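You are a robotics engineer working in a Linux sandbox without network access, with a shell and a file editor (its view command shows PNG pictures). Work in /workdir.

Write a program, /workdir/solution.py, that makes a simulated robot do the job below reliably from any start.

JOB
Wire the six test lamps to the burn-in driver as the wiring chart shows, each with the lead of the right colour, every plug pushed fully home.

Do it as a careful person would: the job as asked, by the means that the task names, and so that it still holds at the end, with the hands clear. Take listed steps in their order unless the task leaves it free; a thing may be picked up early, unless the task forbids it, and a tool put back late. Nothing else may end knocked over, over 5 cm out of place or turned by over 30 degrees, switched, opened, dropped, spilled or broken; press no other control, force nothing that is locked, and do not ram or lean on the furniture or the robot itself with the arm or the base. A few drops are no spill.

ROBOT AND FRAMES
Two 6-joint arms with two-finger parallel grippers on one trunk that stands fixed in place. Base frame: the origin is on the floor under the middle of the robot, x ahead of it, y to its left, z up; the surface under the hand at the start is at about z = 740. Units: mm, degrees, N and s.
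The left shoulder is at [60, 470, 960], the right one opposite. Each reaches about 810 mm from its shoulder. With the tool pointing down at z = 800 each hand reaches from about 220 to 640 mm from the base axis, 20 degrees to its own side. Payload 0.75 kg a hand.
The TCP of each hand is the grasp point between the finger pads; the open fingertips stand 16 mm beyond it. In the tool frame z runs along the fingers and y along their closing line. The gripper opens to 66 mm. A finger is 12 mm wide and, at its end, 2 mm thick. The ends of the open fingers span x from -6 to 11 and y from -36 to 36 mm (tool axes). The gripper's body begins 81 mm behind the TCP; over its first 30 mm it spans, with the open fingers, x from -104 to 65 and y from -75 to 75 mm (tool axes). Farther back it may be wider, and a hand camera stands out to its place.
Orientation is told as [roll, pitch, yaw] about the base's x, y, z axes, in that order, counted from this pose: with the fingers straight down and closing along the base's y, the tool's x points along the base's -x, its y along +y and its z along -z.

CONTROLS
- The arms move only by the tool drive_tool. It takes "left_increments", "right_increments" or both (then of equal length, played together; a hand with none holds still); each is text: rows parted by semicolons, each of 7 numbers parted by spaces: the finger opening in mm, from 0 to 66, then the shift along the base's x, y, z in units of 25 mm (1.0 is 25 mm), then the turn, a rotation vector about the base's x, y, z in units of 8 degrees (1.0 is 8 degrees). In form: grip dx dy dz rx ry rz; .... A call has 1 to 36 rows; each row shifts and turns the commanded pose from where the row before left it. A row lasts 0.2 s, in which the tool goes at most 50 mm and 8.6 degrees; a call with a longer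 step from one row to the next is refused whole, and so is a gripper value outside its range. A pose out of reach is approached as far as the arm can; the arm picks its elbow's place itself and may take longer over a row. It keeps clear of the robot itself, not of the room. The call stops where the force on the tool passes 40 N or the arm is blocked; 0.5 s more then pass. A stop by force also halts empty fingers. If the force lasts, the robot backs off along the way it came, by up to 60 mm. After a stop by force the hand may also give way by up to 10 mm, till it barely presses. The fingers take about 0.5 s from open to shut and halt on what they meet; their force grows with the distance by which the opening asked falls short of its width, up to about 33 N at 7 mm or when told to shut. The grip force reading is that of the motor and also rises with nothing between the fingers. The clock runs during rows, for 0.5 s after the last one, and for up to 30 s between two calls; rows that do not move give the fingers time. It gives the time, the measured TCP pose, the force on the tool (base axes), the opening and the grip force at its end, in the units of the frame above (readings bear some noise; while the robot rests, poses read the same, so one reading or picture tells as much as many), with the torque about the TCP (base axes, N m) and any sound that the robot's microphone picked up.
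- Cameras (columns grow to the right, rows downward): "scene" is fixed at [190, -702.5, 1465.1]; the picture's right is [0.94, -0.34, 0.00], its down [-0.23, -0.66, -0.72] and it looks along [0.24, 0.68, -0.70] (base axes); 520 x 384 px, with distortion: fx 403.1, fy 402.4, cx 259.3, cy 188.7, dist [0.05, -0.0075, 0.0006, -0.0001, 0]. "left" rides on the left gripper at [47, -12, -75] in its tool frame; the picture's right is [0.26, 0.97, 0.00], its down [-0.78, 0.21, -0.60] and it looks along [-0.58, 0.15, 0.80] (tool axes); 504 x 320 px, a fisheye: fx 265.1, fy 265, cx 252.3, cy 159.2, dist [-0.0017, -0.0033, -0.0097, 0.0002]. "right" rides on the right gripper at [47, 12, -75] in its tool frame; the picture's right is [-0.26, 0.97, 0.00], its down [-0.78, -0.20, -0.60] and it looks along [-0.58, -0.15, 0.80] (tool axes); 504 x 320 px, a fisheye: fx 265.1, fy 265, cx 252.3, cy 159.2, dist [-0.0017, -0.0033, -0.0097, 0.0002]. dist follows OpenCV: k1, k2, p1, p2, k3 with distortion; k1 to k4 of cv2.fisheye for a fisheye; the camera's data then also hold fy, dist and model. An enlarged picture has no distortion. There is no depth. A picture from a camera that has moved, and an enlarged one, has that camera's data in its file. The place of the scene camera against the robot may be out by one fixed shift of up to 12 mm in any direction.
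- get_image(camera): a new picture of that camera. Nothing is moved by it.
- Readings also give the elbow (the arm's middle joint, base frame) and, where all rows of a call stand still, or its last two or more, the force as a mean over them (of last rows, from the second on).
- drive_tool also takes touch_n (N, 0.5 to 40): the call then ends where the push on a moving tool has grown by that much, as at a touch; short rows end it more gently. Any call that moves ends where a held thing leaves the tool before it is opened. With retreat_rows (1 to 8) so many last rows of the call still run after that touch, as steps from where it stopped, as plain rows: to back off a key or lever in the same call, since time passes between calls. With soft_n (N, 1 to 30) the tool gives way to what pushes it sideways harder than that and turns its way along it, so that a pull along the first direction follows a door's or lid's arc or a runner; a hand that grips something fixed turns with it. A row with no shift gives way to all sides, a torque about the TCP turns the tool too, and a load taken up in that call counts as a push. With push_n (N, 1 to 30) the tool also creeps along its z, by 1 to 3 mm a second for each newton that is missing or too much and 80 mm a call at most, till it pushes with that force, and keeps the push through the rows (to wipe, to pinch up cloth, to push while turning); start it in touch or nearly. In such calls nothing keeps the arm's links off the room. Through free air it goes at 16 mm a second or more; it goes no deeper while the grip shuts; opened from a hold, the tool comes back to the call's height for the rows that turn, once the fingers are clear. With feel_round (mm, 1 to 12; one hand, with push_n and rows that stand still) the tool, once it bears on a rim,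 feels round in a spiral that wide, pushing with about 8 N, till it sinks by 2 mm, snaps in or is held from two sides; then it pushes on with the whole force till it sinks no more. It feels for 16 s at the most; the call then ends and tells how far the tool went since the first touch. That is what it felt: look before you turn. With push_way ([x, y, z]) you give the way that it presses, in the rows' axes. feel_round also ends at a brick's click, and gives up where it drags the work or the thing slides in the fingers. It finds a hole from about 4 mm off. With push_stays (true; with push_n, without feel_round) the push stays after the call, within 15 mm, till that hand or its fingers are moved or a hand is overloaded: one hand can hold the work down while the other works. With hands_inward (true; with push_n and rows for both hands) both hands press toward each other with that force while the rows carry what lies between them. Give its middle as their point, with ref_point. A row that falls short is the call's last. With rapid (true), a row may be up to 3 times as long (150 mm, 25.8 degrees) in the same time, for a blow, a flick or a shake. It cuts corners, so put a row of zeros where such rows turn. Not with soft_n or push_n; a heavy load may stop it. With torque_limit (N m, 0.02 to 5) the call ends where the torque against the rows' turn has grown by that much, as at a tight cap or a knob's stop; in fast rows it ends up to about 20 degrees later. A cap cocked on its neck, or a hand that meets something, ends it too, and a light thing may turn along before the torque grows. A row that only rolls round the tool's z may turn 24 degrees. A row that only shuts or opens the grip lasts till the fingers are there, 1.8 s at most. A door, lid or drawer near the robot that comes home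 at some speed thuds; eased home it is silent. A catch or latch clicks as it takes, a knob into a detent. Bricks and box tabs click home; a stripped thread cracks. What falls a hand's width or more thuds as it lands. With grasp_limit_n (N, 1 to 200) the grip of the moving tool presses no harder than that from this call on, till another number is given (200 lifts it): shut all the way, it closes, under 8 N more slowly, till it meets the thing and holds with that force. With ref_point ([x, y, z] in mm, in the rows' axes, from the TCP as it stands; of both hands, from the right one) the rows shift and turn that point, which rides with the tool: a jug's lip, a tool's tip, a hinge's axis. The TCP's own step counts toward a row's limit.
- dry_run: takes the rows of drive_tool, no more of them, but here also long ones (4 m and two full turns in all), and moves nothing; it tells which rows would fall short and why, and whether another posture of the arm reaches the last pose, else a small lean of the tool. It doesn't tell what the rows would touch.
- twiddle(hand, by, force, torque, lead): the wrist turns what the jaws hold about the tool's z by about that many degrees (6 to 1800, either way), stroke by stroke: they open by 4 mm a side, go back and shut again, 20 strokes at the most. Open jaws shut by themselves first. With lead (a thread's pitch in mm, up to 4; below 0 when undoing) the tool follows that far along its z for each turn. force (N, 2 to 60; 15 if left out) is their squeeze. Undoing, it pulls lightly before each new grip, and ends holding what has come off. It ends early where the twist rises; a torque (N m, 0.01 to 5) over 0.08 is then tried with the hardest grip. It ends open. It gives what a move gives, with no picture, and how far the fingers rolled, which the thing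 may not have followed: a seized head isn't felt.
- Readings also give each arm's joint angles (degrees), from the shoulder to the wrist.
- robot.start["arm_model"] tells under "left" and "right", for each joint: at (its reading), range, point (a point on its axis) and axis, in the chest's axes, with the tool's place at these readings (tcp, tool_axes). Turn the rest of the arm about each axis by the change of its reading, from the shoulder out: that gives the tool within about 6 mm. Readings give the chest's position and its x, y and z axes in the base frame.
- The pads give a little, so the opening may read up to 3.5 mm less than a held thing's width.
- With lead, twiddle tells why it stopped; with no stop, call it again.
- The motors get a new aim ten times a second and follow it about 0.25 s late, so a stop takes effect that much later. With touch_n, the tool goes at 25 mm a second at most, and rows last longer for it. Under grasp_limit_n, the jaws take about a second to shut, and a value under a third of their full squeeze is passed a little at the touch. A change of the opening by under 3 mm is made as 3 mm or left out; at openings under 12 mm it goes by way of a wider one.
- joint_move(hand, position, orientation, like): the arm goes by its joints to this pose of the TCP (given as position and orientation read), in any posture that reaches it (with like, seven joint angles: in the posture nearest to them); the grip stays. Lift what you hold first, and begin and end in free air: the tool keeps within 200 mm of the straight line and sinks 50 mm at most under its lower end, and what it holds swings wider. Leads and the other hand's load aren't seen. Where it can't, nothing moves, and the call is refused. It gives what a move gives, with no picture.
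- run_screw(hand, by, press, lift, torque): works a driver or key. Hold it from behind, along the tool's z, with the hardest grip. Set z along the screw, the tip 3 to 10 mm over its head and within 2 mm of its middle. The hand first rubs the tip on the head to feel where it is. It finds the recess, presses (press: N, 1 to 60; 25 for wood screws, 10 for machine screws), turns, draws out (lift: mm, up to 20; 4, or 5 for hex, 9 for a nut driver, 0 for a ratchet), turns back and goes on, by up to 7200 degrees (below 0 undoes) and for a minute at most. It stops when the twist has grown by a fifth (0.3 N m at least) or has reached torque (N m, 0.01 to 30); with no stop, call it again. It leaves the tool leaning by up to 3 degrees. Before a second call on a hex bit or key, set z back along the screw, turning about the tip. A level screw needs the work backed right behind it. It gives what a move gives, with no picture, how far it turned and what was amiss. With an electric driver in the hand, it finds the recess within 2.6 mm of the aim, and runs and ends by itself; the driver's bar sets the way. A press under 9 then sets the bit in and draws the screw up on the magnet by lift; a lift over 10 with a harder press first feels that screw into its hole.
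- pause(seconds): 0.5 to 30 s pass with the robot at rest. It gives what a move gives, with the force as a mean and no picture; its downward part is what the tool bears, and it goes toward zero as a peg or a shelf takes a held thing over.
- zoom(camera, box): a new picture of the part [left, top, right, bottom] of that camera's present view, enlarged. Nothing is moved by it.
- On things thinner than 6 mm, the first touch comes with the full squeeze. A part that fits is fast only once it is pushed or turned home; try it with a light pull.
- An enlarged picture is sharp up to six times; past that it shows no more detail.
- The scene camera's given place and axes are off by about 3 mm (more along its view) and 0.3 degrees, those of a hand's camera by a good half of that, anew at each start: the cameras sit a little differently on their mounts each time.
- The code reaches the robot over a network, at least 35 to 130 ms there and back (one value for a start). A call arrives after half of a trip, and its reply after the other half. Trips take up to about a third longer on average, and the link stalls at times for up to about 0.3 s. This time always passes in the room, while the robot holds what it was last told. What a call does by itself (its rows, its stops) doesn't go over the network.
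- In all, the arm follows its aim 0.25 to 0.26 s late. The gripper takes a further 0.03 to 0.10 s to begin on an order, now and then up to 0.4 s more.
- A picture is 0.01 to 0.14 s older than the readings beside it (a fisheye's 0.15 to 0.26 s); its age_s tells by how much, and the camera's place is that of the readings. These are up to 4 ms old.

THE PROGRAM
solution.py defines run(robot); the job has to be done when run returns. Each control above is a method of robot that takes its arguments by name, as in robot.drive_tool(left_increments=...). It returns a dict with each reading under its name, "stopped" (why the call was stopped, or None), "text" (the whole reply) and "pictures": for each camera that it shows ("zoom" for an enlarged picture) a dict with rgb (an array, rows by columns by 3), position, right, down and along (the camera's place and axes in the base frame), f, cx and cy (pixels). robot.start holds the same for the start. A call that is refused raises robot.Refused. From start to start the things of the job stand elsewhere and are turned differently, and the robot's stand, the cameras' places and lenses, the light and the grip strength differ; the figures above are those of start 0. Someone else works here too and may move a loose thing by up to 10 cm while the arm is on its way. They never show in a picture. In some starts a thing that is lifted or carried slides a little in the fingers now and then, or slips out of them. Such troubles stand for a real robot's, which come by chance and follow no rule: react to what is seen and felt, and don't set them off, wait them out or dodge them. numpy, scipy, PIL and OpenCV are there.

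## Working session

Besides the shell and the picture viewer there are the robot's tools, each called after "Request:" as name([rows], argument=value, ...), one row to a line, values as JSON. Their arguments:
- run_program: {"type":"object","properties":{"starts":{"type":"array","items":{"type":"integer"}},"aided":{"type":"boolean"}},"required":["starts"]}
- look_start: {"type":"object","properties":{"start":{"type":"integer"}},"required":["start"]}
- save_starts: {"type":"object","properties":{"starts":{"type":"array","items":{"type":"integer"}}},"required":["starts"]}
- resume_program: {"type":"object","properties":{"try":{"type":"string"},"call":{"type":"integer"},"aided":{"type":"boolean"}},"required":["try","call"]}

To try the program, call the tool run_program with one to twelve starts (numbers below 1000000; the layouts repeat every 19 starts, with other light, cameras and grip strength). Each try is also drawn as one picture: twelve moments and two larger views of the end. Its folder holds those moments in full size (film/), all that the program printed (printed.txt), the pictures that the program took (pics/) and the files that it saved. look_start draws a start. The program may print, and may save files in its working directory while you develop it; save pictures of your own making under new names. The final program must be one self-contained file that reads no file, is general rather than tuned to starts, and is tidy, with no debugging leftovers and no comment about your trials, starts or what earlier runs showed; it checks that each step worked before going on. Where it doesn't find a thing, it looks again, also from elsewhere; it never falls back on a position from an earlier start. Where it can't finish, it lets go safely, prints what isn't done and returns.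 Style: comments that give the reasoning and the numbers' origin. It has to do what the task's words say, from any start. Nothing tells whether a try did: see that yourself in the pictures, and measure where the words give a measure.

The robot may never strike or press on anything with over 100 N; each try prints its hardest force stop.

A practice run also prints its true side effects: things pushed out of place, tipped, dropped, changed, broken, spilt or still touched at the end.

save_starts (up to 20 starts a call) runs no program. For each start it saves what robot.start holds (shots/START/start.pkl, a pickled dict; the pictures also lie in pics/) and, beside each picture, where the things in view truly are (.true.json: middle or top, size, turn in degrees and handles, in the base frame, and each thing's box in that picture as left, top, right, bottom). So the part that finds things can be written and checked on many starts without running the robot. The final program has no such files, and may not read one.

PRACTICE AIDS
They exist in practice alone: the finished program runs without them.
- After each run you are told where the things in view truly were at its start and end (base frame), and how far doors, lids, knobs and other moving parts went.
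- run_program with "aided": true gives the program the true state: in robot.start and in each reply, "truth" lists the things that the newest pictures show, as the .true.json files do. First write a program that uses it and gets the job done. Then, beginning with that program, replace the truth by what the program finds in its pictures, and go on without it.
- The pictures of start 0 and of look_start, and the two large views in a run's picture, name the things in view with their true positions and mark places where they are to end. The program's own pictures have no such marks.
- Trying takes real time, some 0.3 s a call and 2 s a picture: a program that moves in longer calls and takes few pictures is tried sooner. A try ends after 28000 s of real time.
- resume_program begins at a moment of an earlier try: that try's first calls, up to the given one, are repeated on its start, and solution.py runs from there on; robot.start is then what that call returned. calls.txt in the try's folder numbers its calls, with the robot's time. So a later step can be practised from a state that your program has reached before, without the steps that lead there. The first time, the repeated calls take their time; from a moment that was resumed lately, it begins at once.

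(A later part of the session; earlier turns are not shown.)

```bash
cd /workdir && sed -n 1150,1824p solution.py
```

```text
        If it is not seen from there, it has been moved; insist, if it is only hidden.
        """
        arm = self.arm
        arm.grip = 50.0
        self.travel(backed(grasp_pose(plug.middle, plug.heading + skew, pitch), 75), 80, still=1)
        seen = TableView([arm.look()], self.sockets).find_again(plug)
        if not (seen or insist):
            raise Setback(f"the {plug.colour} plug is no longer where it was seen")
        _, middle, heading, _ = seen or plug
        pose = grasp_pose(middle, heading + skew, pitch)
        # Other cables may hang over the plug. Shut fingers cannot straddle one; they come down
        # over the pin, sweep backward 7 mm above the body, and open only then.
        over = shifted(pose, (2 * HALF_WIDTH + 5.5) * Z)
        entries = (shifted(over, ahead * direction(heading)) for ahead in (18, 9))
        entry = next((p for p in entries if self.cost(p) < self.cost(over) + 1), over)
        arm.grip = 3.0
        arm.move(*(shifted(entry, up * Z) for up in (45, 10, 3, 0)), over, step=20, free=False)
        if arm.pose[0][2] < over[0][2] - 3:  # resting on the plug, they would fling it aside
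            arm.move(shifted(over, 2 * Z), free=False)
        arm.set_grip(grasp_opening(skew), 1)
        arm.move(pose, step=8, free=False)
        high = arm.pose[0][2] - pose[0][2]
        if high > 1.2:  # fingers that press on the mat would jam as they move
            arm.move(shifted(pose, (high + 0.5) * Z), free=False)
        if high > 4.5:
            raise Setback(f"the fingers do not get down beside the {plug.colour} plug")
        self.close_on(pose, pitch)
        self.source = pose

    def aloft(self, place, height=CABLE + 100):
        """A pose high over a place; the higher it is, the more the hand has to lean outward."""
        position = np.r_[place[:2], self.sockets.table + height]
        hinge = unit(np.cross(position - self.arm.pivots[0], Z))
        poses = {lean: (position, turn(lean * hinge) @ hand_axes(self.pitch))
                 for lean in range(0, 71, 10)}
        return poses[min(poses, key=lambda lean: self.arm.strain(*poses[lean]) + lean / 80)]

    def lift_out(self):
        """Lift the held plug till its lead has trailed out and hangs free; tell if it did."""
        arm = self.arm
        under = self.sockets.point(120, arm.side * max(arm.side * arm.pose[0][1], 30), 0)
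        self.travel(self.aloft(under, 200), step=20, free=False)
        return self.pull(self.aloft(under, CABLE + 120), 25)

    def land(self, spot, heading):
        """Lay the far end of a lead that hangs from the hand down at a spot.

        The stiff cable leaves the held plug backward, so the other hangs 45 mm behind the hand,
        its pin 27 mm lower than the cable is long. Brushing the mat stills its swing; then it
        topples after the hand and lies with its pin along the heading.
        """
        arm, over = self.arm, spot + 45 * X + (PIN + BODY / 2) * direction(heading)
        arm.move(self.aloft(over, CABLE + 80), self.aloft(over, CABLE + 38), step=15, free=False)
        arm.move(self.aloft(over, CABLE + 16), step=2, free=False)
        arm.move(self.aloft(over - 180 * direction(heading), 320), step=15, free=False)

    def pull_out(self, name, gap):
        """Take a plug that stands gap mm out from its socket, to set it in afresh."""
        _, roll, pitch = self.best_lean(name)
        pose = self.socket_pose(name, gap, roll, pitch)
        self.arm.grip = 30.0
        self.travel(backed(pose, 45))
        self.arm.move(shifted(pose, -gap / 4 * Z), step=12, free=False)  # half in, it droops
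        self.close_on(pose, pitch)
        for force in -14, -20, -26, -30:
            if self.plug_gap() < PIN:
                self.stroke(name, force, roll)
        self.arm.move(self.socket_pose(name, 35, roll), step=5, free=False)
        if not self.holding():
            raise Setback(f"the plug did not come out of socket {name}")
        below = self.sockets.point(80, self.sockets.along[name], HALF_WIDTH)
        self.source = grasp_pose(below, self.sockets.heading, pitch)

    def measure_hold(self):
        """See how the plug lies in the fingers: it may have slid or tilted on the way."""
        if not self.holding():
            raise Setback("the plug has slipped out of the fingers")
        tcp, tool = self.arm.pose
        front, axes = tcp + tool @ self.front, tool @ hand_axes(self.pitch).T
        picture = self.arm.zoom(front - 16 * axes[:, 0], 24)
        score, seen, tilt = fit_outline(picture, front, axes, (0, 6, -6, 11, -11, 16, -16))
        if score < 0.4:
            raise Setback("the plug does not lie in the fingers as it should")
        self.front, self.pitch = (seen - tcp) @ tool, self.pitch - tilt

    def plug_gap(self):
        """How far the front face of the plug at the fingers is from the panel."""
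        tcp, tool = self.arm.pose
        return self.sockets.gap(tcp + tool @ self.front)

    def press(self, name, force, rolls, aside=0.0):
        """Push the plug along the hole with a force, while the hand goes through these rolls.

        The joints are springs: each is told to lead by what gives its share of that force.
        Merely aiming deeper would tilt the plug, since the wrist is the softest. Twisting frees
        both the pin and the joints from their friction.
        """
        arm, inward = self.arm, self.sockets.axes[:, 0]
        gap, joints, poses = self.plug_gap(), arm.joints, []
        for index, roll in enumerate(rolls):
            pose = shifted(self.socket_pose(name, gap - np.sign(index * force), roll), aside)
            ahead = arm.inverse(*pose, joints)
            if ahead is None:
                raise Setback(f"socket {name} is out of reach")
            if index:
                arm.head(ahead - joints)
                _, _, hinges, pivots = arm.chain(ahead)
                levers = (self.sockets.hole(name) - pivots) / 1000
                poses.append(arm.aim(ahead, np.sum(hinges * np.cross(levers, force * inward), 1)))
            joints = ahead
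        with contextlib.suppress(Setback):  # with the joints' friction, it may read over 40 N
            arm.send(poses, still=1)

    def stroke(self, name, force, roll, aside=0.0):
        """Press with a twist, then ease off and twist back."""
        self.press(name, force, roll + TWIST, aside)
        self.press(name, 0, roll + TWIST[::-1], aside)

    def plug_in(self, name):
        """Carry the held plug to a socket, set its pin into the hole and push it home."""
        arm, (inward, left, _) = self.arm, self.sockets.axes.T
        _, roll = self.best_roll(name, self.pitch)
        arm.snapped = False
        # The hole takes a pin that is 2 mm off. After a miss the next tries go round it.
        for aside in (0 * Z, 0 * Z, 2.5 * Z, -2.5 * Z, 2.5 * left, -2.5 * left):
            self.travel(shifted(self.socket_pose(name, 60, roll), 30 * Z), height=85, still=1)
            self.measure_hold()
            _, roll = self.best_roll(name, self.pitch)
            if self.cost(self.socket_pose(name, 7, roll)) > 3.5:
                raise Setback("the plug has slid too far in the fingers")
            # Come down close to the panel, inside the cables that hang in front of it.
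            near, nearer = (shifted(self.socket_pose(name, gap, roll), aside) for gap in (20, 12))
            arm.move(shifted(near, 25 * Z), near, step=20, free=False)
            arm.move(nearer, step=5)
            for _ in range(3):  # a taut cable holds the soft arm back, so it has to aim beyond
                short = np.cross(inward, np.cross(nearer[0] - arm.pose[0], inward))
                if np.abs(short).max() > 1.5:
                    aside = aside + np.clip(short, -5, 5)
                    arm.move(shifted(self.socket_pose(name, 12, roll), aside), step=3, free=False)
            arm.move(shifted(self.socket_pose(name, PIN - 3, roll), aside), step=3, free=False)
            self.press(name, 7, [roll, roll], aside)
            for force, enough in (17, 0), (21, 3), (24, 4):  # under more, the fingers would slip
                if not arm.snapped and enough < self.plug_gap() < PIN - 0.5:
                    self.stroke(name, force, roll, aside)
            if arm.snapped or self.plug_gap() < PIN - 2:
                self.open()
                return self.push_home(name, roll, self.pitch)
            arm.move(near, step=6, free=False)
        raise Setback(f"the pin did not find socket {name}")

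    def push_home(self, name, roll, pitch):
        """Push a plug from behind, the fingertips astride its sleeve, harder till it snaps."""
        arm = self.arm
        self.pitch = pitch
        self.front = FINGER_CORNERS[0] * [1, 0, 1] + (BODY * X + 2 * Z) @ hand_axes(pitch)
        for gap in PIN, PIN + 8, PIN + 16:  # other cables may hold the soft arm back
            arm.move(self.socket_pose(name, gap, roll), step=12, free=False)
            arm.set_grip(8.0, 1)  # the sleeve is 8.7 mm thick where it meets the body
            if arm.opening < 10.5:
                break
            self.open()
        else:
            raise Setback(f"the fingers do not get behind the plug in socket {name}")
        arm.move(self.socket_pose(name, 1, roll), step=4, free=False)
        for force in (20, 26, 32, 38, 38):
            last = arm.snapped  # it snaps 2 mm before its stop, so one more stroke follows
            self.stroke(name, force, roll)
            if last or self.plug_gap() < (0.5 if force > 20 else -6):
                break
        gap = self.plug_gap()  # a plug waits 3 mm out till it snaps; with none, nothing resists
        self.let_go()
        if not -6 < gap < (4.5 if arm.snapped else 1.5):
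            raise Setback(f"the plug did not go home in socket {name}")

    def push_again(self, name):
        _, roll, pitch = self.best_lean(name)
        self.arm.grip, self.arm.snapped = 22.0, False
        self.travel(shifted(self.socket_pose(name, BODY, roll, pitch), 35 * Z))
        self.push_home(name, roll, pitch)

    def inspect(self, name):
        """How far the plug in a socket seems to stand out from the panel; nan if none is seen."""
        inward = self.sockets.axes[:, 0]
        hole = self.sockets.hole(name)
        self.face(hole - 16 * inward)
        picture = self.arm.zoom(hole - 18 * inward, 28)
        score, front, _ = fit_outline(picture, hole, self.sockets.axes, (0,))
        return self.sockets.gap(front) if score > 0.4 else np.nan

    def lay_down(self, pose):
        self.travel(shifted(pose, 2 * Z), free=False)
        self.let_go()

    def open(self, opening=22.0):
        """Take the push off first, or the hand would spring forward as the fingers open."""
        self.source = None
        with contextlib.suppress(Setback):  # what is about to slip out may end this call
            self.arm.send([self.arm.aim(self.arm.joints)])
        self.arm.set_grip(opening, 2)

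    def let_go(self):
        self.open()
        self.arm.move(backed(self.arm.pose, 45), step=20, free=False)

    def recover(self):
        """After a setback: put a carried plug back, and get the open hand into free air."""
        for _ in range(4):
            source, self.source = self.source, None
            try:
                if source and self.arm.opening > 2:
                    self.lay_down(source)
                elif self.arm.pose[0][2] < self.sockets.table + 80:
                    self.let_go()
                return
            except Setback as trouble:
                print(trouble)


# ---------------------------------------------------------------- the job

TRIES = 36    # for each lead; it takes two if all goes well
PATIENCE = 6  # steps in vain at one plug before its lead is lifted out by the other end


class Job:
    """Decides which plug goes next and with which hand, and keeps track of what is done."""

    def __init__(self, robot):
        left, right = Arm(robot, "left"), Arm(robot, "right")
        left.other, right.other = right, left
        self.hands = [Hand(left), Hand(right)]
        self.busy = None       # the hand that is over the work
        self.colours = {}      # socket: the colour that the chart wants there
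        self.holes = {}        # socket: its place
        self.loose = {}        # socket: its plug as last seen
        self.lying_on = {}     # colour: the colours of the leads that lie across this one
        self.entered = set()   # sockets that a pin has been put to
        self.home = {}         # socket: how far its plug seemed to stand out when just pushed home
        self.doubtful = set()  # sockets in which a plug may hang without being home
        self.knotted = set()   # colours of the leads that would not lift out
        self.tries = dict.fromkeys(COLOURS, 0)
        self.history = {name: [] for name in GLYPHS}  # "lost", "draw", a grasp, or "held"

    def use(self, hand):
        """One hand works at a time; the other waits at its rest."""
        if self.busy not in (None, hand):
            self.busy.travel(self.busy.arm.rest)
        self.busy = hand
        return hand

    def attempt(self, step, *arguments, times=1):
        """Run a step till it works, at most so many times; tell whether it did."""
        for _ in range(times):
            try:
                step(*arguments)
                return True
            except Setback as trouble:
                print(trouble)
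                if self.busy:
                    self.busy.recover()
        return False

    def survey(self, hand):
        self.use(hand).arm.grip = 66.0
        hand.sockets.survey()

    def learn_wiring(self):
        chart = read_chart(self.use(hand).sockets for hand in self.hands[::-1])
        print("chart:", chart)
        for colour, names in chart.items():
            for name in names:
                sockets = self.hand_for(name).sockets
                if name in sockets.along:
                    self.colours[name], self.holes[name] = colour, sockets.hole(name)
                    guess = sockets.point(100, sockets.along[name], HALF_WIDTH)
                    self.loose[name] = Plug(colour, guess, 0.0, 0.0)

    @functools.cache
    def hand_for(self, name):
        return min(self.hands, key=lambda hand: hand.best_lean(name))

    def open_sockets(self, colour=None):
        return [name for name, wanted in self.colours.items()
                if name not in self.home and colour in (None, wanted)]

    def loose_ends(self, colour):
        return len(self.open_sockets(colour))

    def spots(self, gap):
        """Places to look at that cover a strip of the mat, from right to left."""
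        return [self.hands[int(along <= 0)].sockets.point(gap, along, HALF_WIDTH)
                for along in range(-480, 481, 120)]

    def view(self, spot, liked):
        hand = self.use(min(self.hands, key=lambda h: h.viewpoint(spot)[0] - 1.5 * (h is liked)))
        hand.face(spot)
        return TableView([hand.arm.look()], hand.sockets)
< truncated lines 299-374 >
...np.linalg.norm(hole - moved.middle), self.lying_on.get(moved.colour, ())
        # A cable leaves its socket straight toward the robot, stiff at first and ever softer.
        harm = np.exp((40 - after[0]) / 45 - (after[1] / (24 + 0.15 * abs(after[0]))) ** 4)
        if later == self.partner(first):
            # An end that goes far swings the other one round; across it, it makes a loop.
            left = direction(plug.heading + 90)
            harm += way / 1000 + 0.5 * ((before @ left) * (after @ left) < 0)
        elif before[1] * after[1] < 0:  # a slack cable drags over others; don't bury a taut one
            harm += 0.4 * (0.57 - abs(hole[1] - self.holes[self.partner(first)][1]) / CABLE)
        # A lead drags along what lies on it, and hooked round that, it hauls in its other end.
        if on_top and plug.colour in (moved.colour, *on_top):
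            harm += (way / 280) ** 2
        return harm

    def next_socket(self, among=GLYPHS):
        """The first of the order that does the least harm in all and leaves few leads half done."""
        names = frozenset(name for name in self.open_sockets()
                          if self.tries[self.colours[name]] < TRIES)
        harm = {pair: self.harm(*pair) for pair in itertools.permutations(names, 2)}

        def cost(name, left):
            return sum(harm[name, later] for later in left - {name}) + least(left - {name})

        @functools.cache
        def least(left):
            begun = 2 * len({self.colours[name] for name in left}) - len(left)
            return 0.1 * begun + min((cost(name, left) for name in left), default=0.0)

        choices = sorted(names.intersection(among))
        return min(choices, key=lambda name: (name not in self.doubtful, cost(name, names)),
                   default=None)

    def choose_grasp(self, name, onward=True, hands=None):
        """(cost, hand, pitch, skew) of the easiest grasp, other than those that failed.

        The cost adds the arm's strain at the plug to that at the socket, so 2 is still easy.
        """
        plug, options = self.loose[name], []
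        for hand, pitch in itertools.product(hands or self.hands, PITCHES):
            then = hand.best_roll(name, pitch)[0] if onward else 0.0
            options += [(then + hand.grasp_cost(plug, pitch, skew)
                         + 0.5 * self.history[name].count((hand, pitch, skew)), hand, pitch, skew)
                        for skew in SKEWS if then < np.inf]
        return min(options, key=lambda option: option[0], default=(np.inf, None, 0, 0))

    def lay_near(self, name, wanted, heading=0.0, hands=None):
        """Pick a loose plug up and lay it on a bare piece of the mat, near a wanted place."""
        plug = self.loose[name]
        cost, hand, pitch, skew = self.choose_grasp(name, onward=False, hands=hands)
        self.history[name].append((hand, pitch, skew))
        if cost > 8:
            raise Setback(f"the {plug.colour} plug lies out of reach")
        side = hand.arm.side
        places = side * (max(side * wanted[1], 110) + np.array([90, 0, -90]))
        view = TableView(self.use(hand).overview(places), hand.sockets)
        spot = view.free_spot(plug.colour, wanted)
        hand.take(plug, pitch, skew)
        hand.lay_down(grasp_pose(spot, heading, pitch))
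        self.expect(name, spot)
        self.history[name].append("held")

    def set_aside(self, hand):
        """Lay the outermost lead on a hand's side beyond the last socket, where nothing buries it.

        It would else end up under two or three wired cables, and a pull would knot it to them.
        The open fingers need 35 mm to a side, and a plug may swing by 20 when it is let go.
        """
        side = hand.arm.side
        last = max(side * hole[1] for hole in self.holes.values())
        outer = max(self.loose, key=lambda name: side * self.loose[name].middle[1])
        for name, out in (outer, last + 115), (self.partner(outer), last + 55):
            if name in self.find(name) and side * self.loose[name].middle[1] < out - 20:
                self.lay_near(name, hand.sockets.point(110, side * out, 0), 15 * side, [hand])
                self.history[name] = []

    def hemmed_in(self, name):
        """Whether a plug is hard to get at; 25 mm² of clutter are 6 mm of another cable."""
        plug = self.loose[name]
        return (plug.clutter > 25 or self.busy.crowding(plug.middle, self.home) > 1
                or self.choose_grasp(name)[0] > 3)

    def missed(self, name, steps):
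        """Whether a plug was lost or a grasp failed within so many of the last steps."""
        return any(step not in ("draw", "held") for step in self.history[name][-steps:])

    def draw(self, name):
        """Draw a plug into the open if it needs it, at most twice in a row; tell whether it did."""
        plug, history = self.loose[name], self.history[name]
        if (self.missed(name, 1) or self.hemmed_in(name)) and history[-2:] != ["draw", "draw"]:
            history.append("draw")
            if self.busy.draw_clear(plug, self.home, self.holes[name][1]):
                self.expect(name, plug.middle - 50 * direction(plug.heading))
                return True
        return False

    def landing(self, name, hand):
        """Where and which way round the far end comes down when a lead is lifted out.

        It goes well to the side, so that the slack of its own cable does not fall on it.
        """
        hole = self.holes[name]
        span = self.holes[self.partner(name)][1] - hole[1]
        wanted = hole - 130 * X + np.copysign(np.clip(abs(span), 150, 290), span) * Y
        spot = self.use(hand).view_half().free_spot(self.colours[name], wanted)
        return spot, np.clip((spot[1] - hole[1]) / 6, -30, 30)

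    def land(self, name, spot, heading):
        """Lay down the far end of the hanging lead whose plug for this socket is in the hand."""
        self.busy.land(spot, heading)
        self.expect(self.partner(name), spot)
        self.history[self.partner(name)] = []

    def free(self, name, spot, heading):
        """Lift a lead out by the held plug. If it is caught, more pulls would only knot it."""
        if self.busy.lift_out():
            self.land(name, spot, heading)
        else:
            print(f"the {self.colours[name]} lead is caught, and is wired as it lies")
            self.knotted.add(self.colours[name])

    def note_home(self, name):
        self.home[name], self.history[name] = np.nan, []
        self.home[name] = self.use(self.hand_for(name)).inspect(name)

    def look_in(self, name):
        """After a failure at a socket: see whether a plug hangs in it."""
        if np.isfinite(self.use(self.hand_for(name)).inspect(name)):
            self.entered.add(name)
            self.doubtful.add(name)

    def insert(self, name):
        """Put the plug that is in the hand into its socket."""
        colour = self.colours[name]
        self.entered.add(name)
        if not self.attempt(self.busy.plug_in, name):
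            self.look_in(name)
            return
        self.note_home(name)
        if not self.loose_ends(colour) and any(map(self.loose_ends, self.lying_on.get(colour, ()))):
            self.scan()  # it has dragged those along

    def fill(self, name):
        """Put one of a lead's loose plugs into its socket, or just make it easier to take."""
        colour, found = self.colours[name], self.find(name)
        tired = {end for end in found if len(self.history[end]) >= PATIENCE}
        # An end that cannot be seen or taken is freed by lifting the lead out by the other one.
        trapped = (self.loose_ends(colour) == 2 and len(found - tired) < 2
                   and colour not in self.knotted)
        if trapped:  # lifted by the lamp's end, it comes down midway, where both hands reach
            name = min(found, key=lambda end: (end in tired, self.hemmed_in(end), end in OUTLETS))
        else:
            name = self.next_socket(found)
        plug = self.loose[name]
        cost, hand, pitch, skew = self.choose_grasp(name)
        if self.draw(name):
            return
        if cost > 5:  # it cannot go in as it lies: lay it nearer, with the pin forward
            way = self.holes[name] - plug.middle
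            self.lay_near(name, plug.middle + (way[0] - 110) * X + np.clip(way[1], -80, 80) * Y)
            return
        insist = self.missed(name, 3)
        self.history[name].append((hand, pitch, skew))
        landing = trapped and self.landing(name, hand)
        self.use(hand).take(plug, pitch, skew, insist)
        self.history[name].append("held")
        if landing:
            self.free(name, *landing)
        self.insert(name)

    def reseat(self, name):
        """Push a plug that hangs in its socket; if it will not go home, set it in afresh."""
        hand = self.use(self.hand_for(name))
        self.doubtful.discard(name)
        self.home.pop(name, None)
        if self.attempt(hand.push_again, name):
            self.note_home(name)
        elif self.attempt(hand.pull_out, name, 4):
            self.insert(name)
        else:
            self.entered.discard(name)
            self.look_in(name)

    def start_over(self, name):
        """Unplug a lead whose other end is trapped or will not reach, free it, and plug it in."""
        hand = self.hand_for(name)
        self.history[self.partner(name)] = []
        landing = self.landing(name, hand)
        del self.home[name]
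        self.doubtful.add(name)
        hand.pull_out(name, 0)
        self.doubtful.remove(name)
        self.free(name, *landing)
        self.insert(name)

    def hooked(self):
        """The outer sockets of two crossing leads that would be too short if they were hooked.

        They would then have to reach from all four sockets to one point.
        """
        for colour, other in itertools.permutations(self.lying_on, 2):
            leads = self.open_sockets(colour), self.open_sockets(other)
            ends = sorted((self.holes[name][1], name) for name in itertools.chain(*leads))
            # Shade can pass for a black cable, so only neighbours are believed to cross.
            near = any(np.linalg.norm(self.loose[a].middle - self.loose[b].middle) < CABLE / 2
                       for a, b in itertools.product(*leads))
            if other in self.lying_on[colour] and near and len(ends) == 4:
                places, names = zip(*ends)
                if sum(places[2:]) - sum(places[:2]) > 1.5 * CABLE:
                    return names[-1], names[0]
        return None

    def lift_apart(self, names):
        """Each hand takes the plug for one of these sockets; they rise together, then go apart.

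        Ends that hang free unwind by themselves, whereas a pull on the mat would draw a knot.
        """
        middle = np.mean([self.loose[name].middle[1] for name in names])
        for hand, name in zip(self.hands, names):
            cost, _, pitch, skew = self.choose_grasp(name, hands=[hand])
            if cost > 5:
                raise Setback(f"the {self.colours[name]} plug lies out of reach")
            self.busy = hand
            hand.take(self.loose[name], pitch, skew)
            hand.travel(hand.aloft(hand.sockets.point(190, middle + 170 * hand.arm.side, 0), 95),
                        free=False)
        for height, hand in itertools.product((240, 390, CABLE + 100), self.hands):
            under = hand.sockets.point(120, middle + 130 * hand.arm.side, 0)
            hand.arm.move(hand.aloft(under, height), step=20, free=False)
        for out, hand in itertools.product((300, 450), self.hands):
            if not hand.pull(hand.aloft(hand.sockets.point(120, out * hand.arm.side, 0)), 25):
                raise Setback("two leads are knotted together")

    def part(self, names):
        """Part two hooked leads, and plug in the ends by which they were held."""
        self.use(None)
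        spots = [(self.loose[name].middle + self.loose[self.partner(name)].middle) / 2
                 for name in names]  # inside its own loop, each has left the mat bare
        parted = self.attempt(self.lift_apart, names)
        for hand, name, spot in zip(self.hands, names, spots):
            self.busy = hand
            spot = hand.sockets.point(130, spot[1], HALF_WIDTH)
            if parted and self.attempt(self.land, name, spot, -30 * hand.arm.side):
                self.attempt(self.insert, name)
            hand.recover()
            self.attempt(self.use, None)

    def check(self, name):
        """Push a plug again unless it looks as it did; two looks agree to about 1 mm."""
        if not self.use(self.hand_for(name)).inspect(name) < np.clip(self.home[name] + 1.5, 2, 4):
            self.reseat(name)

    def prepare(self):
        """Find the sockets, read the chart, and see how the leads lie."""
        for hand in self.hands:
            self.attempt(hand.travel, hand.arm.rest, times=2)
        if (all(self.attempt(self.survey, hand, times=3) for hand in self.hands)
                and self.attempt(self.learn_wiring, times=2) and self.attempt(self.scan, times=2)):
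            self.sort_out()

    def sort_out(self):
        """While all leads are loose: make room at both ends of the row, and part hooked ones."""
        for hand in self.hands:
            self.attempt(self.set_aside, hand, times=3)
        for _ in range(4):
            self.attempt(self.scan, times=2)
            if not (names := self.hooked()):
                break
            self.attempt(self.part, names)

    def wire(self):
        """Fill the sockets till all are done or their leads' tries are used up."""
        for _ in range(3):
            while name := self.next_socket():
                if name in self.doubtful:
                    self.attempt(self.reseat, name)
                elif (len(self.history[name]) >= PATIENCE and self.partner(name) in self.home
                      and self.colours[name] not in self.knotted):
                    self.attempt(self.start_over, self.partner(name))
                else:
                    self.attempt(self.fill, name)
                self.tries[self.colours[name]] += 1
            # A cable may have pulled at a plug since it went in, so all are looked over.
            done = sorted(self.home, key=lambda name: -self.busy.arm.side * self.holes[name][1])
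            for name in done:
                self.attempt(self.check, name)
            if len(self.home) == len(done):
                break


def run(robot):
    job = Job(robot)
    try:
        job.prepare()
        job.wire()
    except robot.Refused as refusal:
        print("the robot refused a call:", refusal)
        if job.busy:
            job.busy.recover()
    job.attempt(job.use, None, times=3)
    missing = [name for name in GLYPHS if name not in job.home]
    print(f"Not done: no plug is home in {', '.join(missing)}." if missing
          else "All twelve plugs are home.")
```

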